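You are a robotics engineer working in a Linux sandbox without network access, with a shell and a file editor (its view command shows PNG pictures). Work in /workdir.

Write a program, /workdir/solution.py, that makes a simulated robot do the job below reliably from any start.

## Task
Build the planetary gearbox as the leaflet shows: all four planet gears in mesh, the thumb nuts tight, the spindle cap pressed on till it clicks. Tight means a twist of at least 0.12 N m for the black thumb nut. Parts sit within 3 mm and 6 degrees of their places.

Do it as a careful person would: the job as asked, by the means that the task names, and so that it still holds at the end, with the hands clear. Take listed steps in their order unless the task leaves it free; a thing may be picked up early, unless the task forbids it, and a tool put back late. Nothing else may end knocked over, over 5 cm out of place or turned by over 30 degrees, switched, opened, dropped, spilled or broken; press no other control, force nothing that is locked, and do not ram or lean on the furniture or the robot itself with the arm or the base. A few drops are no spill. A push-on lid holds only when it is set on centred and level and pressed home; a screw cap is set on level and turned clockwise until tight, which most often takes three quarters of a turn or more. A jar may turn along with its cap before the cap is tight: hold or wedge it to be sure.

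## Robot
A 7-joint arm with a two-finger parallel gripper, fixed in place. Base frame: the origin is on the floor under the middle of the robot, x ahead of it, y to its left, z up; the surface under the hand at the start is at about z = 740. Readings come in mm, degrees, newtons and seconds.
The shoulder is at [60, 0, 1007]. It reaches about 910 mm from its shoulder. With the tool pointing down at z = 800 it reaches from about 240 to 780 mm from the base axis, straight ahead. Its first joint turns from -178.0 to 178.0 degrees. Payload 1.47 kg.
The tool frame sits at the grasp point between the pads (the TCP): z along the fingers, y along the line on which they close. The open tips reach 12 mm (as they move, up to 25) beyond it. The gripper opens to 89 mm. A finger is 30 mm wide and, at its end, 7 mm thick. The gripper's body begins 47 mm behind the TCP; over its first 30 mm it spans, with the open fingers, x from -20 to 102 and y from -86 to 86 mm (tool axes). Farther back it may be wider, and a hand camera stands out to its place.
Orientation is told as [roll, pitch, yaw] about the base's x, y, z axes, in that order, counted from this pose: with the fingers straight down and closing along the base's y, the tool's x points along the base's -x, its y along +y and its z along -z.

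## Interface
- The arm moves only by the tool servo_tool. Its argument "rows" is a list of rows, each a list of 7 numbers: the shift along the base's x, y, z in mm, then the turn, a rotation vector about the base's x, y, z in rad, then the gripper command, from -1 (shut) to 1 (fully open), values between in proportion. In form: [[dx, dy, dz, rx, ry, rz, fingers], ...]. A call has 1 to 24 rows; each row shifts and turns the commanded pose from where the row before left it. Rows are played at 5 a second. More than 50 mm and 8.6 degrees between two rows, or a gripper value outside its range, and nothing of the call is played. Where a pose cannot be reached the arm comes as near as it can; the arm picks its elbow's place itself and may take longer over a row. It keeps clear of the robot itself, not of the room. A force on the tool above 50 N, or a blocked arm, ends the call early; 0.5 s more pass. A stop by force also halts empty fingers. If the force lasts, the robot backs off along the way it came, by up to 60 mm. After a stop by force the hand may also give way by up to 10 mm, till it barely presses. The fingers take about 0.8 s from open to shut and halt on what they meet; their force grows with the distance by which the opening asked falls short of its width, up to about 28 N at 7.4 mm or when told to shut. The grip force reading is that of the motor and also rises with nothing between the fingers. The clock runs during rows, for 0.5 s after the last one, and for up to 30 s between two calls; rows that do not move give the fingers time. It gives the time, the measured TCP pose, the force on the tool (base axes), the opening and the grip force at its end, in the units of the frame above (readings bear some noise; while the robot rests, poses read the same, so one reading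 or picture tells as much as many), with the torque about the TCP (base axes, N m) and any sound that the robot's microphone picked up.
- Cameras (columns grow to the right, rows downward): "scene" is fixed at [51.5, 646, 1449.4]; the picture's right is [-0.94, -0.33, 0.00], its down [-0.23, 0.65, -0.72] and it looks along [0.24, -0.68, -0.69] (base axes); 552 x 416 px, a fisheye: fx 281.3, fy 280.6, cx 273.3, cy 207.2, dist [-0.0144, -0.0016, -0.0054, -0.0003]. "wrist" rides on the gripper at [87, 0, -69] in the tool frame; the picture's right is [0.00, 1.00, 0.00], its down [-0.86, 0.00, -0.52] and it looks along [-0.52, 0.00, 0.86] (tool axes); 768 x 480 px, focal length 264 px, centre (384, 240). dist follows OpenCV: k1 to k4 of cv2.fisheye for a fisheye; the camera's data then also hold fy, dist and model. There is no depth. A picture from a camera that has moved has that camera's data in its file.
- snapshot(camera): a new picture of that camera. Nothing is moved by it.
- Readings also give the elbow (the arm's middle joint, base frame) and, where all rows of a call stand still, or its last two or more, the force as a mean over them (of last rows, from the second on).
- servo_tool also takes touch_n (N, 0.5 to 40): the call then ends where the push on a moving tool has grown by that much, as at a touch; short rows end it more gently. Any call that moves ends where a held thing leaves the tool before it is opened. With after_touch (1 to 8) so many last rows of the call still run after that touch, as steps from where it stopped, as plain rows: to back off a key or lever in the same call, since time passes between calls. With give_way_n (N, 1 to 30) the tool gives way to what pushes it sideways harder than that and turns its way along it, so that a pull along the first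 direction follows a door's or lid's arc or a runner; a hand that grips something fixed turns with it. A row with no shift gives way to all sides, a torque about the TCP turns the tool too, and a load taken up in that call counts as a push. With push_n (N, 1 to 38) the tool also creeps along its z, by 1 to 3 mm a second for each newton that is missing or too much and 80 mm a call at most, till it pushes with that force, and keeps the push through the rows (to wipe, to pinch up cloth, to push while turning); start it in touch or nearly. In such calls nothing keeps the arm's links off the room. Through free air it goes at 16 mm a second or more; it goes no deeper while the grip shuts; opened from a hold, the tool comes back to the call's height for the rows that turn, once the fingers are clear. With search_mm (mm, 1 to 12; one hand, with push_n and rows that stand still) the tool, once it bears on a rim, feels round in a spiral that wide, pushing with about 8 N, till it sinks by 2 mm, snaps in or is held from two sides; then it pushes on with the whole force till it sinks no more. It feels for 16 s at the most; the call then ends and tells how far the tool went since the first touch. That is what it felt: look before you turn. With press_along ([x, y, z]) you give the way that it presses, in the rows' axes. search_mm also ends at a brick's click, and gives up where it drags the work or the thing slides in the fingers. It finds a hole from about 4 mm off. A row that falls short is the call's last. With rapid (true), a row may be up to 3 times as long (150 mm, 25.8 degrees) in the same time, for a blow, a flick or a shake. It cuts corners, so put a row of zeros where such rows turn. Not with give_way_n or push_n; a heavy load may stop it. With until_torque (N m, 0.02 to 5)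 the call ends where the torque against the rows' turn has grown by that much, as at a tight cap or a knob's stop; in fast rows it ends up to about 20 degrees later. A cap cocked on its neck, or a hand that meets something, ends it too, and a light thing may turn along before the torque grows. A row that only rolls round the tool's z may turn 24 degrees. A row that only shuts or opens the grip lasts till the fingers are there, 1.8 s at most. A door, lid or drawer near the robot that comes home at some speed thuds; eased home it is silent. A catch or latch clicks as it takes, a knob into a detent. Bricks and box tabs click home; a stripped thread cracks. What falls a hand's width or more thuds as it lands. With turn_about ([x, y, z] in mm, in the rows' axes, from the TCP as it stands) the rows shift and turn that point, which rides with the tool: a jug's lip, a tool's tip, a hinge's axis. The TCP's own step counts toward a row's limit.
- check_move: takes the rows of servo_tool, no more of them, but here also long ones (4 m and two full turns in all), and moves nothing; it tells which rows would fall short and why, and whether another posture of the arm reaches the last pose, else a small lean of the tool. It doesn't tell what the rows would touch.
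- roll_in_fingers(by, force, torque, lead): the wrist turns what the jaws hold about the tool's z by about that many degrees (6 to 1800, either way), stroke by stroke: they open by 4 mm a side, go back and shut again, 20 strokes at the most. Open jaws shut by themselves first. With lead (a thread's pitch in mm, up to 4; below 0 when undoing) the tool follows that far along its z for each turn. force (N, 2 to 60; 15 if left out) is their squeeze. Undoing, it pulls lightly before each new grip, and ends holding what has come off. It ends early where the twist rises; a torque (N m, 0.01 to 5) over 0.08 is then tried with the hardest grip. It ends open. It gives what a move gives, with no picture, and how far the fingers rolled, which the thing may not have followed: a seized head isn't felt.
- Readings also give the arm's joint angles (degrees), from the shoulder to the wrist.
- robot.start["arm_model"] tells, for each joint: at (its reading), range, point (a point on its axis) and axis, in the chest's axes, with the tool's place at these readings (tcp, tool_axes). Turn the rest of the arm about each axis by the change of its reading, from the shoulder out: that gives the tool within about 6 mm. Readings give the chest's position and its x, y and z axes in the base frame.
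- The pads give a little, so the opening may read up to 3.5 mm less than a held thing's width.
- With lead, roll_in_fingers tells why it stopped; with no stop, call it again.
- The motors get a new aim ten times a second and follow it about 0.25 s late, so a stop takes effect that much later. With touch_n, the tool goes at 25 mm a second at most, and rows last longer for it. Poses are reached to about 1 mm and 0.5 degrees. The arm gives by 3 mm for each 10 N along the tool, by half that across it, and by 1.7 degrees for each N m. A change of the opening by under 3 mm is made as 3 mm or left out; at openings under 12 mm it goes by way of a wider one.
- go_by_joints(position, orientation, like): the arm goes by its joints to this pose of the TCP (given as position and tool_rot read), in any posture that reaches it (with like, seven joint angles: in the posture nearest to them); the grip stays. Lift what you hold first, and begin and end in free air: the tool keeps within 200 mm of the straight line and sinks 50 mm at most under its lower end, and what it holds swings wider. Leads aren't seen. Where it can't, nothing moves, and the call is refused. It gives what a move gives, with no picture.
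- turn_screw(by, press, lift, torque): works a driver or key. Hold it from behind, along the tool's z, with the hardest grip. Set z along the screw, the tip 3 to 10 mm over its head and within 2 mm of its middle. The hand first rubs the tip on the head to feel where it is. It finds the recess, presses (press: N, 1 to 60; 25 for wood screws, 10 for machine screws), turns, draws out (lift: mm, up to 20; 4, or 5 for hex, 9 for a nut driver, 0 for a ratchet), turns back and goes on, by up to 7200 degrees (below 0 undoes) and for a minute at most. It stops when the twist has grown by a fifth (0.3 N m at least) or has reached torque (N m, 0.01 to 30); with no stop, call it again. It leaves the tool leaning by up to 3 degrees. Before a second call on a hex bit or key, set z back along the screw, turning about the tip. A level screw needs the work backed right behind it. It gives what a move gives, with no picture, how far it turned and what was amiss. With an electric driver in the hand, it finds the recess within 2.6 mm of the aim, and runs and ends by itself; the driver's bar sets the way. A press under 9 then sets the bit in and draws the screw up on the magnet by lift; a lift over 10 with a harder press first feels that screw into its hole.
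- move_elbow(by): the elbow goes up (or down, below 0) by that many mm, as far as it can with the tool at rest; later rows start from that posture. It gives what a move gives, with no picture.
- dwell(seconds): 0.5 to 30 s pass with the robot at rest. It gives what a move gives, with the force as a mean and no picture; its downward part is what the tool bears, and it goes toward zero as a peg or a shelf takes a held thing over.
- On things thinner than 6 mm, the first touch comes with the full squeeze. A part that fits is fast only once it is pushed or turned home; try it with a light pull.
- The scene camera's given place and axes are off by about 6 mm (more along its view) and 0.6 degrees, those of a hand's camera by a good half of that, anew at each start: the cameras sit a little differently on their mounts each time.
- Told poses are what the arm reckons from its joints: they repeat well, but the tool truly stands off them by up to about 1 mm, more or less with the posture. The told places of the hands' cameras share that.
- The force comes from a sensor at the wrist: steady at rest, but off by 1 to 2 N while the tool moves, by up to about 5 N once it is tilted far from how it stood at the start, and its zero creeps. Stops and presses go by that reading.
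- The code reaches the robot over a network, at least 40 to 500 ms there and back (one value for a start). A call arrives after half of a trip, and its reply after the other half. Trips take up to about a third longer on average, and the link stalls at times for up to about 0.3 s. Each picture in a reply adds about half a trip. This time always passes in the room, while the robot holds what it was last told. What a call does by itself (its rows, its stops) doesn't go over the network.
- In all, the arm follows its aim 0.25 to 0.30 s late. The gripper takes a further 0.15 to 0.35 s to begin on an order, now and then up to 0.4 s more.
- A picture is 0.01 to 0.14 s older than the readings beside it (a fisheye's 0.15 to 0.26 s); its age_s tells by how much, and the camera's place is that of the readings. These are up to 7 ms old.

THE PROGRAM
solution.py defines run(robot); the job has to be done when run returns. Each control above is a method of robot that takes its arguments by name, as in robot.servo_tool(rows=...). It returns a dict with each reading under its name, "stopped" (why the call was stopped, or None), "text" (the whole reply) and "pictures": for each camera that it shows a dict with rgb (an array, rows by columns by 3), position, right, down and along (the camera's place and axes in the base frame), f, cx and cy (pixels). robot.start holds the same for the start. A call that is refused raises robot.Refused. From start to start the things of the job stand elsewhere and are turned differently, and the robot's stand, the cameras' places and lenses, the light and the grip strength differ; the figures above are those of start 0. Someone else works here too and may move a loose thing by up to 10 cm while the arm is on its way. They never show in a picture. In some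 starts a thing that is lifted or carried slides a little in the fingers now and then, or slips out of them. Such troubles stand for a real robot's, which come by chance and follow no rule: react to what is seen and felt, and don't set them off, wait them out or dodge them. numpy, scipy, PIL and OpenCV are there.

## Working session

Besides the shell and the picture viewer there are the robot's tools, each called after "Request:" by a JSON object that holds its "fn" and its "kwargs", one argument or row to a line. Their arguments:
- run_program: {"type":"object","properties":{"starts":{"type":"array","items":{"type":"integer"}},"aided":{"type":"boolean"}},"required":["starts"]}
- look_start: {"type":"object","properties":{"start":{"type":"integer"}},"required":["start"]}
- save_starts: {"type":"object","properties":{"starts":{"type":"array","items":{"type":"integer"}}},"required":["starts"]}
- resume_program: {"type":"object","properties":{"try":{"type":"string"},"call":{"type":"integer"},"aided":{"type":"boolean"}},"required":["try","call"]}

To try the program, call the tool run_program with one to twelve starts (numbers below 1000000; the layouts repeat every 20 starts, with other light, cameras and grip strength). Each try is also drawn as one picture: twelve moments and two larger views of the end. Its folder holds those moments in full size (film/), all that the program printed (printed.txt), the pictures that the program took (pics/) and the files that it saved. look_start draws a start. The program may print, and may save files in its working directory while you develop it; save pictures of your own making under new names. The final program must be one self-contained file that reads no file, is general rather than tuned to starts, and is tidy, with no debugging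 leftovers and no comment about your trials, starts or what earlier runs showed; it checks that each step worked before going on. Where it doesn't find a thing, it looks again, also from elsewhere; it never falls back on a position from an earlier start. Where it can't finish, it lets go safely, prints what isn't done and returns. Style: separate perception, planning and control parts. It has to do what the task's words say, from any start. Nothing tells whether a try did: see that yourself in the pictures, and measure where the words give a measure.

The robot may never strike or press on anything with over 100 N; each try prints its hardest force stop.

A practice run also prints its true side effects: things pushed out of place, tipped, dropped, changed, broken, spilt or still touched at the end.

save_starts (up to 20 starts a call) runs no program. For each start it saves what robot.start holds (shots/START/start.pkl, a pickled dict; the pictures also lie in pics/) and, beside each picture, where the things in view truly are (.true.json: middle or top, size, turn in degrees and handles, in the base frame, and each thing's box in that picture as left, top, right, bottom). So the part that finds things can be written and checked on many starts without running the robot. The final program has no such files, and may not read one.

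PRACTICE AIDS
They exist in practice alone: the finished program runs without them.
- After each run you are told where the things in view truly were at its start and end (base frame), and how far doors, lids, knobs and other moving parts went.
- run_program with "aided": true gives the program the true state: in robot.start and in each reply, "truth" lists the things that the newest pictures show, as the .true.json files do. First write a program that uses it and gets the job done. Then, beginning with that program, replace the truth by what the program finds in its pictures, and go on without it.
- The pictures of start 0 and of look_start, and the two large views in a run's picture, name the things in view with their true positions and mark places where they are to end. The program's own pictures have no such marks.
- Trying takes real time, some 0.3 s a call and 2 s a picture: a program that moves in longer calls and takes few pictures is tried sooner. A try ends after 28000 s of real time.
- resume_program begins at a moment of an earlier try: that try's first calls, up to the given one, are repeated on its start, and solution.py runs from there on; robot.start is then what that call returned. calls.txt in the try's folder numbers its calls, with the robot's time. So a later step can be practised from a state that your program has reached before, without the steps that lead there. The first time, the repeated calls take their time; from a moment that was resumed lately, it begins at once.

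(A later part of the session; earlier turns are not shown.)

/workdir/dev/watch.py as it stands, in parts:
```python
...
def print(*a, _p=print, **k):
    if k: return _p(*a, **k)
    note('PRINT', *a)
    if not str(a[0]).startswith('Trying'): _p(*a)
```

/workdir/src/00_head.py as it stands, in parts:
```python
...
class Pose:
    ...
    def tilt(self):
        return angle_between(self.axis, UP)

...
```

```bash
cd /workdir && cat src/30_fit.py src/45_locate.py; cat dev/trace.py dev/watch.py dev/lib.py dev/sum.py dev/seg.sh
```

```text
# =============================================================================
# Perception: fitting the models to the edges in pictures
# =============================================================================

def camera_pose(picture):
    axes = np.c_[picture["right"], picture["down"], picture["along"]]
    return Pose(picture["position"], Rotation.from_matrix(axes).as_matrix())


class Mount:
    """Where the camera sits on the tool: as the robot tells it, and as the pictures show it."""

    def __init__(self):
        self.pairs = []
        self.told, self.bias, self.error = Pose(), np.zeros(3), Pose()

    def learn(self, tool, camera):
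        """Splits the told places of the camera into a part that rides with the tool and a fixed one."""
        self.pairs.append((tool, camera))
        matrix = np.vstack([np.c_[t.R, np.eye(3)] for t, _ in self.pairs] + [np.c_[np.zeros((3, 3)), 0.3 * np.eye(3)]])
        shifts = np.concatenate([c.p - t.p for t, c in self.pairs] + [np.zeros(3)])
        place, self.bias = np.split(np.linalg.lstsq(matrix, shifts, rcond=None)[0], 2)
        self.told = Pose(place, Rotation.from_matrix([t.R.T @ c.R for t, c in self.pairs]).mean().as_matrix())


class View:
    """A picture of the wrist camera."""

    def __init__(self, picture, mount, opening):
        self.rgb = np.asarray(picture["rgb"])
        self.focal, self.centre = picture["f"], np.array([picture["cx"], picture["cy"]]) - 0.5
        self.size = np.array(self.rgb.shape[1::-1])
        self.told, self.mount, self.opening = camera_pose(picture), mount, opening

    @property
    def camera(self):
        return self.told.shifted(-self.mount.bias) @ self.mount.error

    @property
    def tool(self):
        return self.told.shifted(-self.mount.bias) @ self.mount.told.inverse()

    @cached_property
    def smooth(self):
        return cv2.GaussianBlur(self.rgb.astype(np.float32), (0, 0), 0.5)

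    @cached_property
    def unmasked(self):
        """1 where the hand does not cover the picture."""
        mask = np.ones(self.rgb.shape[:2], np.float32)
        boxes = np.vstack([finger_boxes(self.opening), PALM[:1]]) + [[-1], [1]]
        for corners in self.pixels(self.tool(box_corners(boxes))):
            cv2.fillConvexPoly(mask, hull(np.clip(corners, -5000, 5000)).astype(np.int32), 0)
        return mask

    def pixels(self, points):
        local = self.camera.inverse()(points)
        return local[..., :2] / np.maximum(local[..., 2:], 1.0) * self.focal + self.centre

    def shows(self, points, margin=0.7):
        """Whether each point lies in the picture and clear of the hand."""
        pixels = self.pixels(points)
        inside = np.all((pixels > 4) & (pixels < self.size - 5), axis=1)
        local = self.tool.inverse()
        eye, boxes = local(self.camera.p), np.vstack([finger_boxes(self.opening), PALM[:1]])
        with np.errstate(divide="ignore", invalid="ignore"):
            bounds = (boxes + [[-margin], [margin]] - eye) / (local(points) - eye)[:, None, None]
        enter, leave = bounds.min(2).max(2), bounds.max(2).min(2)
        return inside & ~np.any((enter < leave) & (enter < 1) & (leave > 0), axis=1)

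    def edge_peaks(self, pixels, normals, reach):
        """Places and strengths of the colour steps along a short line through each pixel."""
        steps = np.arange(-reach - 1, reach + 1.01, 0.5)
        line = pixels[:, None] + steps[:, None] * normals[:, None]
        sideways = normals[:, None, ::-1] * [-0.7, 0.7]
        profile = sum(cv2.remap(self.smooth, (line + k * sideways).astype(np.float32), None, cv2.INTER_CUBIC,
                                borderMode=cv2.BORDER_REPLICATE) for k in (-1, 0, 1)) / 3
        slope = np.linalg.norm(profile[:, 2:] - profile[:, :-2], axis=2)
        before, here, after = slope[:, :-2], slope[:, 1:-1], slope[:, 2:]
        peak = (here > before) & (here >= after)
        offsets = steps[2:-2] + 0.25 * (before - after) / np.minimum(before - 2 * here + after, -1e-6)
        return np.where(peak, offsets, 0), np.where(peak, here ** 2 / (here ** 2 + 8.0 ** 2), 0)


# The rounds of a fit: how far to seek edges and the narrowing tolerances, in pixels.
LOOSE_FIT = ((20, (12, 10, 8)), (14, (8, 6, 5)))
WIDE_FIT = ((10, (6, 5, 4, 3)), (8, (4, 3, 2)), (5, (3, 2, 1.5)), (4, (2, 1.5, 1)), (3, (1, 0.7, 0.6)))
NEAR_FIT = WIDE_FIT[2:]

# Spreads of what is known beforehand: three shifts and three turns.
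ROUGH = (10, 10, 1.5, 0.4, 0.4, 15)
STANDING = (4, 4, 0.3, 0.2, 0.2, 15)
LYING = (2, 2, 0.7, 0.9, 0.9, 0.9)
ANYHOW = (4, 4, 4, 15, 15, 15)
SETTLED = (2, 2, 0.3, 0.2, 0.2, 3)
TURNING = (0.5, 0.5, 0.7, 0.2, 0.2, 6)
SEATED = (0.7, 0.7, 2, 1.5, 1.5, 6)
IN_HAND = (1, 0.3, 1.5, 0.7, 4, 3)  # along the tool's axes
MOUNT_SPREAD = (3, 3, 3, 0.4, 0.4, 0.4)


def information(spread, axes=np.eye(3)):
    weights = 1 / np.r_[spread[:3], np.radians(spread[3:])] ** 2
    frame = np.kron(np.eye(2), axes)
    return frame @ np.diag(weights) @ frame.T


def edge_evidence(view, thing, others, reach):
    """For each visible edge point: the steps nearby, and how it moves with the thing, its size and the mount."""
    camera = view.camera
    points, tangents = thing.shape.edges(thing.pose.inverse()(camera.p))
    points, tangents = thing.pose(points), tangents @ thing.pose.R.T
    keep = view.shows(points)
    for blocker in [thing, *others]:
        if keep.any():
            keep[keep] = ~blocker.hides(points[keep], camera.p)
    pixels = view.pixels(points)
    course = view.pixels(points + 0.1 * tangents) - pixels
    local = camera.inverse()(points)
    keep &= np.linalg.norm(course, axis=1) * local[:, 2] > 0.025 * view.focal
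    if not keep.any():
        return None
    points, local, normals = points[keep], local[keep], unit(course[keep])[:, ::-1] * [-1, 1]
    gain = view.focal / local[:, 2:] * np.c_[normals, -np.sum(normals * local[:, :2], 1) / local[:, 2]]
    pull = gain @ camera.R.T
    swell = np.sum(pull * (points - thing.middle), 1) / thing.shape.radius
    jacobian = np.c_[pull, np.cross(points - thing.pose.p, pull), swell, -gain, -np.cross(local, gain)]
    density = np.minimum(1, thing.shape.spacing * view.focal / local[:, 2] / 1.5)
    return (*view.edge_peaks(pixels[keep], normals, reach), jacobian, density)


def fit(views, thing, spread, others=(), rounds=WIDE_FIT, prior=None, axes=np.eye(3), calibrate=False):
    """The thing, moved so that its edges meet those in the views; others may hide some of them.

    `spread` tells how far it may stray from `prior` along `axes`.  With `calibrate` the mount is fitted too.
    """
    prior, mount = prior or thing.pose, views[0].mount
    known = np.zeros((13, 13))
    known[:6, :6], known[6, 6] = information(spread, axes), 1 / 0.12 ** 2
    known[7:, 7:] = information(MOUNT_SPREAD) * (1 if calibrate else 1e9)
    for reach, tolerances in rounds:
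        found = [e for e in (edge_evidence(view, thing, others, reach) for view in views) if e is not None]
        if not found:
            return Thing(thing.kind, thing.pose)
        offsets, strengths, jacobian, density = (np.concatenate(column) for column in zip(*found))
        wanted = np.r_[thing.pose.step_to(prior), 0, mount.error.step_to(Pose()) * calibrate]
        step = np.zeros(13)
        for tolerance in tolerances:
            likely = strengths * np.exp(-0.5 * ((offsets - (jacobian @ step)[:, None]) / tolerance) ** 2)
            total = np.maximum(likely.sum(1), 1e-9)
            trust = (likely * strengths).sum(1) / (total + 0.15)
            weighted = jacobian.T * (trust * density / (2 * tolerance ** 2))
            step = np.linalg.solve(known + weighted @ jacobian,
                                   known @ wanted + weighted @ ((likely * offsets).sum(1) / total))
        thing = Thing(thing.kind, thing.pose.nudged(step[:6]), trust @ density / (density.sum() + 5))
        if calibrate:
            mount.error = mount.error @ Pose().nudged(step[7:])
    return thing


class Cutout:
    """The signs for and against a paint around a spot, redrawn as a view would show them head-on."""

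    def __init__(self, view, spot, reach, cell, paint, tint, others):
        self.eye, self.half = view.camera.p, int(reach / cell)
        self.axes = swing(view.camera.axis, spot - self.eye) @ view.camera.R
        self.focal = np.linalg.norm(spot - self.eye) / cell
        steps = np.arange(-self.half, self.half + 1) * cell
        pixels = view.pixels(spot + np.stack(np.meshgrid(steps, steps), -1) @ self.axes[:, :2].T).astype(np.float32)
        seen = cv2.remap(view.unmasked, pixels, None, cv2.INTER_NEAREST)
        for thing in others:
            seen *= 1 - blot(self.pixels(thing.skin), seen.shape, int(4.5 / cell) | 1)
        self.signs = ((2 * paint_share(colours_at(view, pixels, tint), paint) - 1) * seen).astype(np.float32)

    def pixels(self, points):
        local = (points - self.eye) @ self.axes
        return local[..., :2] / np.maximum(local[..., 2:], 1) * self.focal + self.half


def attitudes(kind):
    """Ways in which a part may lie, close enough together for one of them to match its outline."""
    tumbles = SHAPES[kind].radius < 20
    yaws = range(0, {"ring": 120, "bracket": 120, "crank": 360}.get(kind, 1), 8)
    for tilt in (0, 15, 30, 45, 60, 75, 90, 105, 125, 150, 180) if tumbles else (0, 13):
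        count = int((20 if tumbles else 25) * np.sin(np.radians(tilt))) + 1
        for side in np.arange(count) * 360 / count:
            yield from (turn(towards(side), tilt) @ turn(UP, yaw) for yaw in yaws)


def outline_matches(views, kind, spot, others, tint, highest_foot):
    """(share of the outline that is filled, pose) for the ways a part may lie near a spot, the best first."""
    shape = SHAPES[kind]
    centre = painted_points(kind).mean(0)
    points = painted_points(kind) - centre
    extent = np.linalg.norm(points, axis=1).max()
    cell = max(0.9, extent / 22)
    middle = np.r_[spot[:2], (TABLE_Z + highest_foot) / 2 + centre[2]]
    heights = np.arange(TABLE_Z, highest_foot + extent + 2, 2.0)
    steps = np.arange(-24, 24.1, 1.5)
    places = np.stack(np.meshgrid(heights, middle[0] + steps, middle[1] + steps, indexing="ij"), -1)[..., [1, 2, 0]]
    cutouts = [Cutout(view, middle, extent + 45, cell, PAINT[kind], tint, lookalikes(kind, others))
               for view in views]
    lookups = [np.clip(np.round(cut.pixels(places)).astype(int), 0, 2 * cut.half) for cut in cutouts]
    half, matches = int(1.2 * extent / cell) + 2, []
    for rotation in attitudes(kind):
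        feet = heights + ((shape.corners - centre) @ rotation[2]).min()
        levels = np.flatnonzero((feet > TABLE_Z - 2) & (feet < highest_foot + 2))
        score, area = 0, 0
        for cut, lookup in zip(cutouts, lookups):
            stencil = blot(cut.pixels(middle + points @ rotation.T) - cut.half + half, (2 * half + 1,) * 2, 3)
            score += cv2.filter2D(cut.signs, -1, stencil)[lookup[levels, ..., 1], lookup[levels, ..., 0]]
            area += stencil.sum()
        best = np.unravel_index(score.argmax(), score.shape)
        matches.append((score[best], score[best] / area, Pose(places[levels][best] - rotation @ centre, rotation)))
    return [match[1:] for match in sorted(matches, key=lambda match: -match[0])]


def best_of(things):
    return max(things, key=lambda thing: thing.support)


def best_turned(views, thing, spread, others, rounds=NEAR_FIT):
    """The best fit among the turns of a part about its axis that its outline does not tell apart."""
    yaws = {"base": range(0, 360, 90), "carrier": range(0, 90, 11), "sun": range(0, 60, 10), "planet": (0, 10, 20)}
    starts = [thing.at(thing.pose @ Pose.level((0, 0, 0), yaw)) for yaw in yaws.get(thing.kind, (0,))]
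    return best_of(fit(views, start, spread, others, rounds) for start in starts)


def flattened(thing, height):
    """A part set level at a height, with its middle kept over the same spot."""
    return thing.at(Pose.level([*thing.middle[:2], height], thing.pose.yaw))


def stood_level(thing):
    """A part set level, on the table, a board or the bearing's pedestal if it is about that high."""
    foot = thing.middle[2] - thing.shape.height / 2
    floors = [TABLE_Z, BOARD_Z] + [BOARD_Z + 7] * (thing.kind == "bearing")
    floor = min(floors, key=lambda height: abs(height - foot))
    return flattened(thing, floor if abs(floor - foot) < 4 else foot)


def locate_base(views, spot, others):
    """The base near a spot; its edges tell it from its shadow better than its colour does."""
    starts = [Thing("base", Pose.level([*spot[:2], TABLE_Z], yaw)) for yaw in range(0, 90, 10)]
    found = best_of(fit(views, start, ROUGH, others, LOOSE_FIT + WIDE_FIT[:3]) for start in starts)
    starts = [found] + [found.at(found.pose.shifted(7 * towards(side))) for side in range(0, 360, 60)]
    found = best_of(fit(views, start, ROUGH, others) for start in starts)
    return best_turned(views, found, STANDING, others, WIDE_FIT[1:])


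def locate(views, kind, spot, others, tint, highest_foot):
    """The part of this kind that lies near a spot, in whatever way; None if the views do not bear one out."""
    if kind == "base":
        return locate_base(views, spot, others)
    matches = [match for match in outline_matches(views, kind, spot, others, tint, highest_foot) if match[0] > -0.4]
    if not matches:
        return None
    tried, best = [], Thing(kind, Pose())
    for _, pose in matches:
        if len(tried) >= (3 if best.support > 0.62 else 24):
            break
        if all(angle_between(pose.axis, axis) > 12 for axis in tried):
            tried.append(pose.axis)
            found = fit(views, Thing(kind, pose), ANYHOW, others, WIDE_FIT[1:4])
            if found.support > best.support - 0.1:
                best = best_of([best, best_turned(views, found, ANYHOW, others)])
    level = [Thing(kind, pose) for _, pose in matches if pose.tilt < 1][:1] + [best] * int(best.pose.tilt < 20)
    for start in level:
        found = best_turned(views, fit(views, stood_level(start), STANDING, others, WIDE_FIT[1:4]), STANDING, others)
        if found.support > best.support - 0.05 * (best.pose.tilt > 1):
            best = found
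    return best
# ---- dev instrumentation ----
import pickle as _pk, time as _tm, traceback as _tb
np.set_printoptions(precision=2, suppress=True, linewidth=200)
_LOG = open('log.txt', 'w'); _PICS = []; _STATE = {'n': 0, 't': 0.0}
def note(*a):
    print(f"[{_STATE['t']:.0f}s #{_STATE['n']}]", *[round(float(x), 2) if isinstance(x, (float, np.floating)) else x for x in a], file=_LOG, flush=True)
def _ps(p): return f"p{np.round(p.p,2)} yaw{p.yaw:.1f} tilt{p.tilt:.1f}"
Thing.__repr__ = lambda s: f"<{s.kind} {_ps(s.pose)} s{s.support:.2f}>"
class _Traced:
    def __init__(s, robot):
        s._r = robot; s.start = robot.start; s.Refused = robot.Refused; s.truth = robot.start.get('truth')
    def __getattr__(s, name):
        def call(**kw):
            r = getattr(s._r, name)(**kw); _STATE['n'] += 1
            if 'time' in r: _STATE['t'] = r['time']
            if r.get('truth'): s.truth = r['truth']
            opts = {k: (np.round(v, 2).tolist() if isinstance(v, (list, float)) else v) for k, v in kw.items() if k != 'rows'}
            if 'rows' in kw: opts['n'] = len(kw['rows']); opts['d'] = np.round(np.sum(kw['rows'], 0)[:3], 1).tolist()
            if name == 'snapshot':
                pic = dict(r['pictures'][kw['camera']]); pic['rgb'] = cv2.imencode('.png', pic['rgb'])[1]
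                _PICS.append(dict(pic=pic, pose=_STATE.get('pose'), width=_STATE.get('w'), truth=r.get('truth'), n=_STATE['n']))
                note('  snap', len(_PICS) - 1)
            elif 'position' in r:
                _STATE['pose'] = (np.array(r['position']), Rotation.from_euler('xyz', r['tool_rot'], degrees=True).as_matrix() @ np.diag([-1., 1, -1])); _STATE['w'] = r['grip_width']
                extra = [l for l in r['text'].splitlines() if l.split(':')[0].strip() not in r and 'joints allow' not in l and not l.startswith('truth')]
                note('  ', name, opts, '->', r['position'], r['tool_rot'], 'F', r.get('mean force') or r['ft_force'], 'T', r['torque'], 'w', r['grip_width'], r['grip_force'], 'q', np.round(r['joint angles']).astype(int).tolist(),
                     {k: v for k, v in r.items() if k not in ('stopped', 'text', 'time', 'position', 'tool_rot', 'ft_force', 'mean force', 'torque', 'grip_width', 'grip_force', 'joint angles', 'elbow', 'pictures', 'truth', 'chest position', 'chest axes') and 'joints allow' not in k} or '', str(r['stopped'] or '')[:110], ' | '.join(extra)[:400])
            else: note('  ', name, r['text'][:300])
            return r
        return call
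_run = run
def run(robot):
    try: _run(_Traced(robot))
    except Exception:
        note(_tb.format_exc()); print('CRASH', _tb.format_exc()[-200:])
    finally: _pk.dump(_PICS, open('log.pkl', 'wb'))
# ---- dev: log the key methods ----
KIND={'gearbox base':'base','thrust bearing':'bearing','planet carrier':'carrier','ring gear':'ring','sun gear':'sun','planet gear':'planet','top bracket':'bracket','black thumb nut':'nut','gearbox crank':'crank','spindle cap':'cap'}
def _fmt(x):
    if isinstance(x, Pose): return _ps(x)
    if isinstance(x, Grip): return f"<grip w{x.width:.0f} c{x.cost:.1f} lean{angle_between(x.pose.axis,-UP):.0f} p{np.round(x.pose.p,1)}>"
    if isinstance(x, View): return 'view'
    if isinstance(x, (tuple, list)): return '(' + ', '.join(_fmt(y) for y in x) + ')'
    if isinstance(x, (float, np.floating)): return f"{x:.1f}"
    return str(x)
def _watch(cls, name, args=True, before=False, after=None):
    f = getattr(cls, name)
    def g(s, *a, **k):
        if before: note('>>', name, _fmt(a) if args else '')
        t0 = _tm.process_time(); r = f(s, *a, **k)
        try:
          if not before or r is not None or after: note('==', name, _fmt(a) if args and not before else '', '' if r is None and after else '-> ' + _fmt(r), after(s) if after else '', f'cpu{_tm.process_time()-t0:.1f}')
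        except Exception as e: note('== log failed', name, repr(e))
        return r
    setattr(cls, name, g)
def _truth(s, kinds=None):
    T = s.arm.robot.truth or []
    return 'TRUTH ' + '; '.join(f"{KIND[t['name']]} {t['centre']} y{t['yaw']:.0f} t{t.get('tilt',0)}" for t in T if t['name'] in KIND and (kinds is None or KIND[t['name']] in kinds) and (not s.bench.built or np.linalg.norm(np.array(t['centre'][:2]) - s.bench.base.pose.p[:2]) < 80))
def _held(s):
    h = s.arm.held; return f"p{np.round(h.pose.p,1)} axis{np.round(np.degrees(h.pose.axis[:2]),1)} yaw{heading(h.pose.R[:,0]):.1f} s{h.support:.2f}"
_watch(Scout, 'inspect'); _watch(Scout, 'find', before=True)
_watch(Scout, 'draw_overview', after=lambda s: (np.round([b.mean(0) for b in s.bench.boards]).tolist(), None if s.bench.leaflet is None else len(s.bench.leaflet)))
_watch(Scout, 'find_base', after=lambda s: (s.bench.base, s.arm.mount.error.p, np.degrees(turn_vector(s.arm.mount.error.R))))
_watch(Scout, 'check_held', False, after=_held)
_watch(Scout, 'check_built', False, after=lambda s: [(t.kind, np.round(t.pose.p[:2], 1).tolist(), round(float(wrap(t.pose.yaw - (s.bench.base.pose.yaw if t.kind != 'base' else 0), PERIOD[t.kind])), 1), round(float(t.support), 2)) for t in s.bench.built if t.kind in ('base', 'carrier', 'sun')])
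_refit = Scout.refit
def _r(s, view, thing, spread, *a):
    r = _refit(s, view, thing, spread, *a)
    if spread in (STANDING, LYING, SEATED): st = thing.pose.step_to(r.pose); note('== seen', thing.kind, np.round(st[:3], 1), np.round(np.degrees(st[3:]), 1), f's{r.support:.2f}')
    return r
Scout.refit = _r
_watch(Builder, 'choose'); _watch(Builder, 'lower', False); _watch(Builder, 'set_down', before=True); _watch(Builder, 'tighten')
_watch(Builder, 'let_go', False, after=lambda s: _truth(s, ('base', s.bench.built[-1].kind)) if s.arm.robot.truth else '')
_watch(Planner, 'resting', False) if 0 else None
_init = Setback.__init__
def _sb(s, *a): _init(s, *a); note('!! SETBACK', *a)
Setback.__init__ = _sb
def print(*a, _p=print, **k):
    if k: return _p(*a, **k)
    note('PRINT', *a)
    if not str(a[0]).startswith('Trying'): _p(*a)
import sys,glob,time,json; sys.path.insert(0,'/workdir')
from tools import *
for _f in sorted(glob.glob('/workdir/src/*.py')): exec(compile(open(_f).read(),_f,'exec'))
np.set_printoptions(precision=2,suppress=True,linewidth=170)
KIND={'gearbox base':'base','thrust bearing':'bearing','planet carrier':'carrier','ring gear':'ring','sun gear':'sun','planet gear':'planet','top bracket':'bracket','black thumb nut':'nut','gearbox crank':'crank','spindle cap':'cap'}
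def true_thing(t):
    k=KIND[t['name']]; s=SHAPES[k]; R=turn(UP,t['yaw']); c=(s.low+s.high)/2
    return Thing(k,Pose(np.array(t['centre'])-R@c,R))
def views_of(L):
    m=Mount()
    for l in L:
        if 'pic' in l: m.learn(Pose(*l['pose']),camera_pose(l['pic']))
    return [View(l['pic'],m,l.get('width',89)) for l in L if 'pic' in l]
def overlay(view,things,n=380,others=(),zoom=1.25,focus=None):
    U=[]
    for t in things:
        P=t.pose(list(t.shape.edges(t.pose.inverse()(view.camera.p)))[0]); k=view.shows(P)
        for o in [*things,*others]: k&=~o.hides(P,view.camera.p)
        U.append(view.pixels(P[k]))
    uv=np.vstack([view.pixels(t.pose(t.shape.corners)) for t in (focus or things)]); lo=uv.min(0); hi=uv.max(0); c=(lo+hi)/2; h=(hi-lo).max()/2*zoom; sc=n/2/h
    A=np.array([[sc,0,n/2-sc*c[0]],[0,sc,n/2-sc*c[1]]])
    im=gam(cv2.warpAffine(view.rgb[:,:,::-1],A,(n,n),flags=cv2.INTER_CUBIC))
    for u in np.vstack(U)@A[:,:2].T+A[:,2]: cv2.circle(im,tuple((u*16).astype(int)),10,(255,255,0),-1,cv2.LINE_AA,4)
    return im
def label(im,s): cv2.putText(im,s,(3,14),0,0.45,(0,0,0),3); cv2.putText(im,s,(3,14),0,0.45,(255,255,255),1); return im
S9=[0,1,2,6,7,8,10,13,15,16,17,19]
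def data(s,run='009'):
    """log, calibrated views, truth dicts"""
    L=load(f'{run}_start{s}'); V=views_of(L); th={}
    for l in L:
        for t in l['truth']: th[(t['name'],tuple(t['centre']))]=t
    T=list(th.values()); b=true_thing([t for t in T if t['name']=='gearbox base'][0])
    W=V[3:6]+sorted(V[6:],key=lambda v:np.linalg.norm(v.tool.p-b.middle))[:3]
    r=fit(V[3:6],b,STANDING,calibrate=True); r=fit(W,r,STANDING,calibrate=True,prior=b.pose); r=fit(W,r,STANDING,calibrate=True,rounds=NEAR_FIT,prior=b.pose)
    if 'V' in sys.argv[0]: print(s,round(r.support,2),b.pose.step_to(r.pose)[:3],V[0].mount.error.p,np.degrees(turn_vector(V[0].mount.error.R)),[int(np.linalg.norm((v.tool.p-b.middle)[:2])) for v in W])
    return L,V,T
def poly(t): return Pose.level(t['centre'],t['yaw'])(np.c_[rectangle(*t['size'][:2]),np.zeros(4)])[:,:2]
import re
def run_data(run):
    """log entries, calibrated views, tint, log text"""
    L=load(run); V=views_of(L); txt=open(f'/workdir/runs/{run}/log.txt').read()
    e=[np.array(eval(x)) for x in re.findall(r'array\((\[[^\]]*\])\)',[l for l in txt.splitlines() if '== find_base' in l][0])]
    V[0].mount.error=Pose(e[0],Rotation.from_rotvec(np.radians(e[1])).as_matrix())
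    return L,V,table_tint(V[:4]),txt
def upto(L,V,n,k=2): return [v for l,v in zip(L,V) if l['n']<=n][-k:]
def crop(v,c,half=60,n=380):
    cut=swing(v.camera.axis,c-v.camera.p)@v.camera.R; u=np.linspace(-half,half,n)
    px=v.pixels(np.array(c)+np.stack(np.meshgrid(u,u),-1)@cut[:,:2].T).astype(np.float32)
    return gam(cv2.remap(np.ascontiguousarray(v.rgb[:,:,::-1]),px,None,cv2.INTER_CUBIC))
import re,sys,glob
for d in sorted(glob.glob(f'/workdir/runs/{sys.argv[1]}_*')):
    out=[]
    for line in open(d+'/log.txt'):
        m=re.match(r'\[(\d+)s #\d+\] (==|!!|>>) (\w+) (.*)',line)
        if not m: continue
        if m[3]=='choose': out.append('|'+m[4][1:4]+('' if 'True)' in m[4] else '*'))
        if m[3]=='lower': out.append(str(round(float(m[4].split()[1]))))
        if m[3]=='SETBACK': out.append('!'+m[4].split()[2][:4])
        if m[3]=='set_down' : out.append('down')
        t=m[1]
    print(d.split('start')[1],t+'s',' '.join(out).replace(' |','|'))
#!/bin/bash
# seg.sh run pattern n : n compact log lines from the first match on
grep -v "  snap " /workdir/runs/$1/log.txt | awk -v p="$2" -v k="${K:-1}" '$0~p{c++} c>=k' | head -${3:-20} | sed -e "s/ q \[[^]]*\]//" -e "s/servo_tool //" -e "s/'//g" -e 's/  */ /g' -e 's/ cpu[0-9.]*//' -e "s/{*stopped in row \([0-9]*\): .\{0,1\}the force on the tool changed.*/TOUCH r\1/" -e "s/{*stopped in row \([0-9]*\): the torque.*/TORQUE r\1/" -e 's/, /,/g' | cut -c1-${W:-190}
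```

```bash
cd /workdir; ls runs | tail -14; dev/seg.sh 015_start45 "== tighten" 1; grep -n "== tighten" runs/015_start45/log.txt | head -3
```

```text
014_start58
014_start59
015_start41
015_start42
015_start45
015_start47
015_start48
015_start50
015_start53
015_start55
015_start56
015_start57
015_start58
015_start59
[632s #331] == tighten () -> False
505:[632s #331] == tighten () -> False  cpu0.1
515:[653s #340] == tighten () -> False  cpu0.1
524:[667s #348] == tighten () -> True  cpu0.0
```

```bash
cd /workdir && sed -n 496,526p runs/015_start45/log.txt | sed -e "s/ q \[[^]]*\]//" -e "s/servo_tool //" -e "s/'//g" -e 's/  */ /g' | cut -c1-260; cat tmp/t8.py
```

```text
[607s #323] {n: 2, d: [0.0, 0.0, 0.0]} -> [417.7, 321.4, 831.7] [-0.2, 0.0, 76.6] F [0.07, 0.53, -0.76] T [0.01, 0.16, 0.01] w 33.1 0.1 
[610s #324] {n: 13, d: [0.0, 0.0, 0.0]} -> [417.4, 321.4, 832.0] [0.1, -0.3, 7.1] F [1.0, -0.3, 0.3] T [0.04, 0.15, 0.01] w 33.1 0.1 
[612s #325] {n: 2, d: [0.2, -0.9, -1.4]} -> [418.0, 320.2, 830.0] [-0.3, 0.0, 6.8] F [1.1, 0.2, -0.1] T [-0.03, 0.18, 0.0] w 33.1 0.0 
[613s #326] {n: 2, d: [0.0, 0.0, 0.0]} -> [417.9, 320.8, 830.6] [-0.2, 0.0, 6.8] F [1.21, 1.27, 0.92] T [0.0, 0.15, 0.01] w 24.5 28.4 
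[619s #327] {until_torque: 0.06, n: 24, d: [0.0, -0.0, -0.8]} -> [416.6, 321.4, 829.7] [0.1, 0.2, 105.3] F [-0.1, 0.8, 0.3] T [0.01, 0.14, -0.05] w 24.5 28.3 {stopped in row 24: the torque grew by the amount asked; the commanded pose is now the measured one} s
[621s #328] {n: 4, d: [0.0, 0.0, -3.0]} -> [416.7, 321.4, 829.7] [0.1, 0.2, 105.5] F [-1.9, -1.6, 6.1] T [-0.06, 0.21, -0.02] w 24.5 28.5 
[629s #329] {until_torque: 0.2, n: 24, d: [0.0, 0.0, 0.0]} -> [417.5, 321.8, 828.8] [-0.1, 0.2, 70.3] F [0.6, 0.9, 3.6] T [-0.02, 0.12, 0.09] w 24.5 27.9 
[631s #330] {until_torque: 0.2, n: 3, d: [0.0, 0.0, 0.0]} -> [417.6, 321.7, 828.5] [-0.1, 0.1, 65.8] F [2.0, 0.4, 3.5] T [0.0, 0.19, 0.12] w 24.5 27.9 
[632s #331] {n: 2, d: [0.0, 0.0, 0.5]} -> [417.5, 321.7, 828.5] [-0.1, 0.1, 65.7] F [3.6, 1.2, 1.8] T [0.02, 0.16, 0.07] w 24.5 28.3 
[632s #331] == tighten () -> False cpu0.1
[633s #332] {n: 2, d: [0.0, 0.0, 0.0]} -> [416.1, 321.2, 827.7] [-0.1, 0.1, 65.7] F [1.67, 0.45, 0.61] T [-0.05, 0.15, 0.01] w 33.1 0.2 
[637s #333] {n: 13, d: [0.0, 0.0, 0.0]} -> [416.3, 322.7, 828.0] [0.2, -0.3, 7.2] F [0.7, 0.5, 0.5] T [-0.07, 0.12, 0.0] w 33.1 0.0 
[638s #334] {n: 2, d: [1.3, -2.2, 2.0]} -> [417.5, 319.6, 829.1] [-0.2, 0.1, 6.9] F [0.8, 0.5, 0.3] T [-0.08, 0.13, 0.0] w 33.1 0.0 
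[639s #335] {n: 2, d: [0.0, 0.0, 0.0]} -> [418.3, 320.6, 829.7] [0.0, 0.1, 6.5] F [0.66, 1.74, 0.23] T [0.1, 0.1, 0.03] w 24.5 27.9 
[640s #336] {until_torque: 0.06, n: 24, d: [-0.0, -0.0, -0.8]} -> [418.4, 320.7, 829.8] [-0.1, 0.3, 5.7] F [0.8, 1.3, 0.9] T [-0.05, 0.09, -0.04] w 24.5 27.8 {stopped in row 2: the torque grew by the amount asked; the commanded pose is now the measured one} st
[642s #337] {n: 4, d: [0.0, 0.0, -3.0]} -> [418.4, 320.8, 829.8] [-0.2, 0.3, 5.8] F [-1.3, -1.9, 7.7] T [-0.08, 0.16, 0.0] w 24.5 27.5 
[651s #338] {until_torque: 0.2, n: 24, d: [0.0, 0.0, 0.0]} -> [418.4, 320.0, 827.4] [-0.3, 0.2, -29.5] F [-0.6, -2.4, 4.4] T [-0.1, 0.2, 0.11] w 24.5 28.1 
[652s #339] {until_torque: 0.2, n: 3, d: [0.0, 0.0, 0.0]} -> [418.2, 320.1, 827.2] [-0.6, -0.3, -33.8] F [0.5, -3.2, 5.1] T [-0.08, 0.19, 0.12] w 24.5 28.0 
[653s #340] {n: 2, d: [0.0, 0.0, 0.5]} -> [418.3, 320.1, 827.2] [-0.6, -0.2, -33.9] F [0.1, -2.4, 1.5] T [-0.12, 0.17, 0.08] w 24.5 27.7 
[653s #340] == tighten () -> False cpu0.1
[655s #341] {n: 2, d: [0.0, 0.0, 0.0]} -> [418.2, 320.1, 827.2] [-0.6, -0.2, -33.9] F [1.09, -0.05, 0.1] T [-0.03, 0.18, 0.0] w 33.1 0.1 
[656s #342] {n: 2, d: [0.0, 0.0, 0.0]} -> [417.5, 321.0, 827.6] [-0.5, 0.1, 7.0] F [0.7, 0.4, 0.4] T [-0.04, 0.12, 0.01] w 33.1 0.0 
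[657s #343] {n: 2, d: [0.1, -0.5, 2.4]} -> [418.3, 320.0, 829.4] [0.2, 0.3, 6.8] F [1.3, 0.0, 0.0] T [0.0, 0.19, 0.01] w 33.1 0.0 
[659s #344] {n: 2, d: [0.0, 0.0, 0.0]} -> [418.3, 320.4, 829.6] [0.3, 0.3, 6.5] F [1.11, 0.6, 0.4] T [-0.06, 0.14, 0.06] w 24.5 27.8 
[660s #345] {until_torque: 0.06, n: 24, d: [-0.0, 0.0, -0.8]} -> [418.6, 320.5, 829.6] [0.3, 0.2, 6.3] F [1.4, 0.8, 0.2] T [-0.03, 0.1, -0.05] w 24.5 27.5 {stopped in row 1: the torque grew by the amount asked; the commanded pose is now the measured one} stopp
[662s #346] {n: 4, d: [0.0, 0.0, -3.0]} -> [418.6, 320.5, 829.6] [0.3, 0.2, 6.4] F [-1.2, -1.8, 8.5] T [-0.12, 0.21, 0.0] w 24.5 28.3 
[666s #347] {until_torque: 0.2, n: 24, d: [0.0, 0.0, 0.0]} -> [419.2, 320.2, 828.6] [-0.1, 0.2, -6.2] F [1.3, 0.4, 0.8] T [0.1, 0.16, -0.07] w 24.5 27.5 {stopped in row 10: the torque grew by the amount asked; the commanded pose is now the measured one} stoppe
[667s #348] {n: 2, d: [0.0, 0.0, 0.5]} -> [419.2, 320.2, 828.6] [-0.1, 0.2, -6.1] F [1.3, 0.4, 0.5] T [0.11, 0.16, -0.04] w 24.5 27.4 
[667s #348] == tighten () -> True cpu0.0
[668s #349] {n: 2, d: [0.0, 0.0, 0.0]} -> [419.2, 320.2, 828.6] [-0.1, 0.2, -6.1] F [1.03, 0.08, 0.41] T [-0.01, 0.17, 0.0] w 31.7 0.0 
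[670s #350] {n: 3, d: [0.0, 0.0, 36.4]} -> [418.9, 320.7, 865.4] [-0.1, 0.2, -6.0] F [0.8, 0.2, 0.4] T [-0.04, 0.13, 0.01] w 31.7 0.0 
exec(open('/workdir/dev/lib.py').read())
B=pickle.load(open('tmp/benches.pk','rb'))
for sh in SHAPES.values(): sh.skin
for s in map(int,sys.argv[1:]):
    P,T=B[s]; K=Linkage(pickle.load(open(f'shots/{s}/start.pkl','rb'))); b=Bench(); pl=Planner(K,b)
    b.built=[true_thing(t) for t in T if t['name']=='gearbox base']; b.loose=[Thing(k,Pose(p,R)) for k,p,R in P]; b.boards=[poly(t) for t in T if 'board' in t['name']]
    lf=[poly(t) for t in T if 'leaf' in t['name']]; b.leaflet=lf[0] if lf else None; out=[]
    for kind in STEPS:
        for rep in range(3):
            t0=time.time(); part=min([t for t in b.loose if t.kind==kind],key=lambda t:t.pose.tilt)
            g=pl.direct_grip(part,seats(b,kind),ENTRY[kind]+20); t1=time.time()-t0
            if g:
                c,seat=pl.seating(g,seats(b,kind),ENTRY[kind]+20,{}); tool=part.pose@g.pose; ln,sd=K.attitude(tool); cl=b.clearance(tool,g.opening,part); b.loose.remove(part)
                cs=b.clearance(seat@g.pose,g.width+7); b.built.append(Thing(kind,seat))
                if part.pose.tilt>3 or t1>1.5 or g.cost>1 or min(cl,cs)<1.2: out.append(f"{kind}(t{part.pose.tilt:.0f} gc{g.cost:.1f} ln{np.degrees(np.linalg.norm(ln)):.0f} sd{sd:.0f} cl{cl:.1f}/{cs:.1f} {t1:.1f}s)")
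                break
            t0=time.time(); g=pl.restaging_grip(part)
            if not g: out.append(f'!!{kind} t{part.pose.tilt:.0f} NO GRIP'); b.loose.remove(part); b.built.append(Thing(kind,seats(b,kind)[0])); break
            c,pose=pl.resting(part,g,pl.free_spots(part)); tool=part.pose@g.pose; ln,sd=K.attitude(tool); l2,s2=K.attitude(pose@g.pose)
            out.append(f"RESTAGE {kind}(t{part.pose.tilt:.0f} ln{np.degrees(np.linalg.norm(ln)):.0f} sd{sd:.0f} cl{b.clearance(tool,g.opening,part):.1f} -> tip{pose.tilt:.0f} drop{part.at(pose).foot-BOARD_Z:.1f} ln{np.degrees(l2).round()} sd{s2:.0f} q{K.posture(pose@g.pose).round()} {t1:.1f}+{time.time()-t0:.1f}s)")
            b.loose.remove(part); b.loose.append(flattened(part.at(pose),BOARD_Z) if c<25 else part.at(pose))
    print(s,' '.join(out),flush=True)
```

```bash
cd /workdir && python - <<'E'
import re,glob,collections,numpy as np
S=collections.defaultdict(list); G={}
for d in sorted(glob.glob('runs/01[345]_*')):
    txt=open(d+'/log.txt').read()
    for m in re.finditer(r'== find\s+-> <(\w+) p\[[^\]]*\] yaw\S+ tilt(\S+) s([\d.]+)>',txt): S[m[1]].append(float(m[3]))
    g=[float(x) for x in re.findall(r' w [\d.]+ ([\d.]+) q',txt)]; G[d[5:]]=round(np.percentile([x for x in g if x>10] or [0],60),1)
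for k,v in S.items(): v=np.sort(v); print(k,len(v),v[:7],np.median(v))
print(G)
E
dev/seg.sh 015_start58 "choose.*crank" 60 | cut -c1-175 | tail -42
```

```text
base 25 [0.65 0.65 0.65 0.7  0.7  0.7  0.71] 0.74
bracket 25 [0.68 0.68 0.69 0.73 0.73 0.75 0.75] 0.76
crank 26 [0.69 0.7  0.7  0.71 0.72 0.72 0.72] 0.74
cap 26 [0.67 0.67 0.68 0.71 0.72 0.72 0.73] 0.74
nut 82 [0.51 0.53 0.59 0.62 0.63 0.65 0.65] 0.74
carrier 27 [0.69 0.71 0.71 0.73 0.74 0.75 0.75] 0.78
ring 26 [0.7  0.74 0.74 0.75 0.76 0.76 0.77] 0.78
sun 42 [0.64 0.64 0.65 0.66 0.67 0.68 0.68] 0.735
planet 113 [0.61 0.61 0.62 0.62 0.63 0.63 0.63] 0.73
bearing 27 [0.69 0.7  0.71 0.73 0.76 0.76 0.76] 0.79
{'013_start27': np.float64(28.0), '014_start41': np.float64(28.2), '014_start42': np.float64(27.9), '014_start45': np.float64(28.0), '014_start47': np.float64(28.2), '014_start48': np.float64(27.9), '014_start50': np.float64(28.1), '014_start53': np.float64(28.4), '014_start55': np.float64(27.9), '014_start56': np.float64(28.2), '014_start57': np.float64(20.9), '014_start58': np.float64(27.7), '014_start59': np.float64(27.6), '015_start41': np.float64(27.8), '015_start42': np.float64(27.9), '015_start45': np.float64(28.0), '015_start47': np.float64(28.0), '015_start48': np.float64(28.0), '015_start50': np.float64(28.0), '015_start53': np.float64(27.9), '015_start55': np.float64(27.9), '015_start56': np.float64(28.0), '015_start57': np.float64(20.9), '015_start58': np.float64(28.0), '015_start59': np.float64(28.0)}
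[896s #417] {touch_n: 8,n: 6,d: [-0.8,-0.0,-9.7]} -> [494.0,294.5,827.8] [0.4,0.2,164.6] F [0.9,-0.1,1.7] T [-0.08,0.08,0.01] w 25.6 27.5 TOUCH r5
[896s #417] == lower -> 3.0
[898s #418] {n: 3,d: [-1.0,-0.2,1.5]} -> [493.3,294.3,829.2] [0.3,0.2,164.5] F [2.9,0.68,0.34] T [-0.1,0.06,0.0] w 25.6 27.9 
[900s #419] {touch_n: 13,n: 6,d: [-0.3,-0.0,-8.4]} -> [492.6,294.6,821.8] [0.3,0.3,164.6] F [2.5,1.4,2.9] T [-0.05,-0.01,0.03] w 25.6 28.0 
[900s #419] == lower -> -3.0
[902s #420] {touch_n: 8,n: 6,d: [0.0,0.0,0.0]} -> [492.8,294.4,821.7] [0.1,0.4,174.8] F [3.0,1.6,2.6] T [0.01,0.05,-0.01] w 25.6 27.5 
[904s #421] {n: 2,d: [0.0,0.0,0.0]} -> [491.5,294.1,821.4] [0.1,0.4,174.8] F [1.63,0.0,2.87] T [-0.04,0.09,0.0] w 32.4 0.0 
[905s #422] {n: 4,d: [0.0,0.0,45.4]} -> [492.3,294.4,866.2] [0.2,0.2,174.9] F [0.9,0.3,0.5] T [-0.05,0.13,0.0] w 32.4 0.0 
[905s #423] == check_built -> True [(base,[492.7,294.4],-4.7,0.76),(carrier,[493.1,295.0],-0.5,0.68),(sun,[493.0,295.0],-10.1,0.46)]
[905s #423] == seen crank [ 0.2 0.2 -1.7] [-0. 0.6 -3.7] s0.67
[905s #423] == let_go TRUTH base [493.0,294.0,778.0] y-5 t0; crank [505.0,292.0,813.0] y-9 t1
[905s #423] == choose (cap) -> (<cap p[664.77 11.78 749.22] yaw-0.4 tilt0.1 s0.74>,<grip w18 c0.0 lean0 p[ 0. 0. 29.2]>,True)
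[910s #424] {n: 12,d: [172.6,-282.7,-27.8]} -> [665.1,11.7,838.2] [0.2,-0.2,179.8] F [0.91,0.09,0.25] T [-0.06,0.07,0.01] w 27.4 0.0 
[910s #425] == seen cap [ 0.2 0.1 -0. ] [-0. 0. -0.2] s0.66
[912s #426] {n: 3,d: [-0.0,0.1,-34.8]} -> [664.8,12.2,803.6] [-0.2,0.1,179.2] F [1.0,0.3,0.5] T [-0.04,0.15,0.01] w 27.4 0.0 
[914s #427] {touch_n: 5,n: 7,d: [0.2,-0.4,-25.2]} -> [665.0,12.0,778.3] [0.2,-0.2,179.2] F [0.8,0.4,0.4] T [-0.07,0.12,0.01] w 27.4 0.0 
[916s #428] {n: 2,d: [0.0,0.0,0.0]} -> [665.0,12.0,778.4] [0.2,-0.2,179.2] F [0.68,0.43,0.49] T [-0.07,0.1,0.01] w 0.0 21.2 
[918s #429] {n: 2,d: [0.0,0.0,0.0]} -> [665.0,12.0,778.5] [0.2,-0.2,179.2] F [0.63,0.41,0.49] T [-0.08,0.08,0.01] w 26.6 0.2 
[920s #430] {n: 4,d: [0.1,-0.0,50.0]} -> [665.1,11.5,829.0] [0.2,-0.2,179.3] F [0.6,0.4,0.3] T [-0.07,0.08,0.01] w 26.6 0.1 
[920s #430] !! SETBACK the fingers did not get round the cap
[920s #430] PRINT Trying again: the fingers did not get round the cap.
[920s #430] >> find (cap,[664.79 11.78 756.72])
[922s #431] {n: 5,d: [-25.3,-0.2,101.0]} -> [639.3,11.0,929.3] [-0.1,0.0,-178.6] F [0.59,0.46,0.63] T [-0.08,0.13,0.0] w 88.9 0.0 
[924s #433] {n: 5,d: [80.5,-18.9,-79.3]} -> [720.5,-8.0,850.4] [0.0,0.0,-176.3] F [1.23,0.24,0.16] T [-0.07,0.1,0.01] w 88.9 0.2 
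[927s #435] {n: 5,d: [-8.6,109.9,-0.4]} -> [711.2,101.6,849.8] [-0.1,0.0,-175.7] F [0.65,0.62,0.29] T [-0.03,0.1,0.0] w 88.9 0.1 
[927s #436] == inspect (cap,[740.79 48.78]) -> <cap p[741.02 48.23 748.46] yaw-2.9 tilt0.2 s0.73>
[927s #436] == find -> <cap p[741.02 48.23 748.46] yaw-2.9 tilt0.2 s0.73>
[927s #436] == choose (cap) -> (<cap p[741.02 48.23 748.46] yaw-2.9 tilt0.2 s0.73>,<grip w18 c0.0 lean0 p[ 0. 0. 29.2]>,True)
[930s #437] {n: 4,d: [30.2,-53.2,-12.2]} -> [742.2,48.6,837.9] [-0.2,-0.3,-167.8] F [0.65,0.26,0.42] T [-0.07,0.07,0.0] w 27.4 0.0 
[930s #438] == seen cap [-0.2 -0.1 0. ] [-0. 0. -0.3] s0.63
[932s #439] {n: 3,d: [-1.1,-0.4,-35.3]} -> [740.3,47.8,802.7] [0.5,-0.3,-168.3] F [0.7,0.6,0.4] T [-0.1,0.11,0.0] w 27.4 0.0 
[935s #440] {touch_n: 5,n: 7,d: [0.7,0.4,-25.1]} -> [741.3,49.2,777.6] [-0.1,-0.1,-168.3] F [0.7,0.4,0.4] T [-0.07,0.11,0.0] w 27.4 0.1 
[937s #441] {n: 2,d: [0.0,0.0,0.0]} -> [741.3,49.2,777.7] [-0.1,-0.1,-168.3] F [0.71,0.43,0.33] T [-0.08,0.11,0.01] w 18.0 27.7 
[938s #442] {n: 4,d: [0.0,0.0,46.6]} -> [741.1,48.7,823.8] [-0.1,-0.1,-168.3] F [0.6,0.4,0.2] T [-0.07,0.1,0.0] w 18.0 27.7 
[938s #443] == check_held p[-0.8 -0.1 29.6] axis[-0.4 -0.3] yaw15.1 s0.64
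[942s #444] {n: 13,d: [-247.3,245.7,47.8]} -> [493.4,294.9,871.7] [-0.1,-0.6,-169.6] F [0.86,0.51,0.25] T [-0.07,0.11,0.01] w 18.0 28.0 
[942s #445] == check_held p[-0.9 -0.1 29.6] axis[ 0.2 -0.2] yaw15.2 s0.66
[942s #445] == check_built -> True [(base,[492.7,294.4],-4.8,0.76),(carrier,[493.1,295.0],-0.5,0.68),(sun,[493.0,295.0],-10.1,0.46)]
[945s #446] {n: 5,d: [0.1,-0.5,-22.1]} -> [493.8,293.8,849.8] [-0.4,0.4,-169.6] F [0.85,0.37,0.2] T [-0.05,0.11,0.01] w 18.0 28.7 
[947s #447] {touch_n: 6,n: 8,d: [-0.3,0.6,-18.2]} -> [493.4,294.2,836.0] [-0.4,0.4,-169.5] F [0.4,0.2,1.4] T [-0.08,0.13,0.01] w 18.0 27.6 TOUCH r8
[947s #447] == lower -> 0.3
[949s #448] {touch_n: 15,n: 5,d: [0.1,0.2,-7.9]} -> [493.4,294.3,834.4] [-0.3,0.4,-169.5] F [0.4,0.3,1.4] T [-0.14,0.11,0.03] w 18.0 28.1 {heard: snap,TOUCH r5
```

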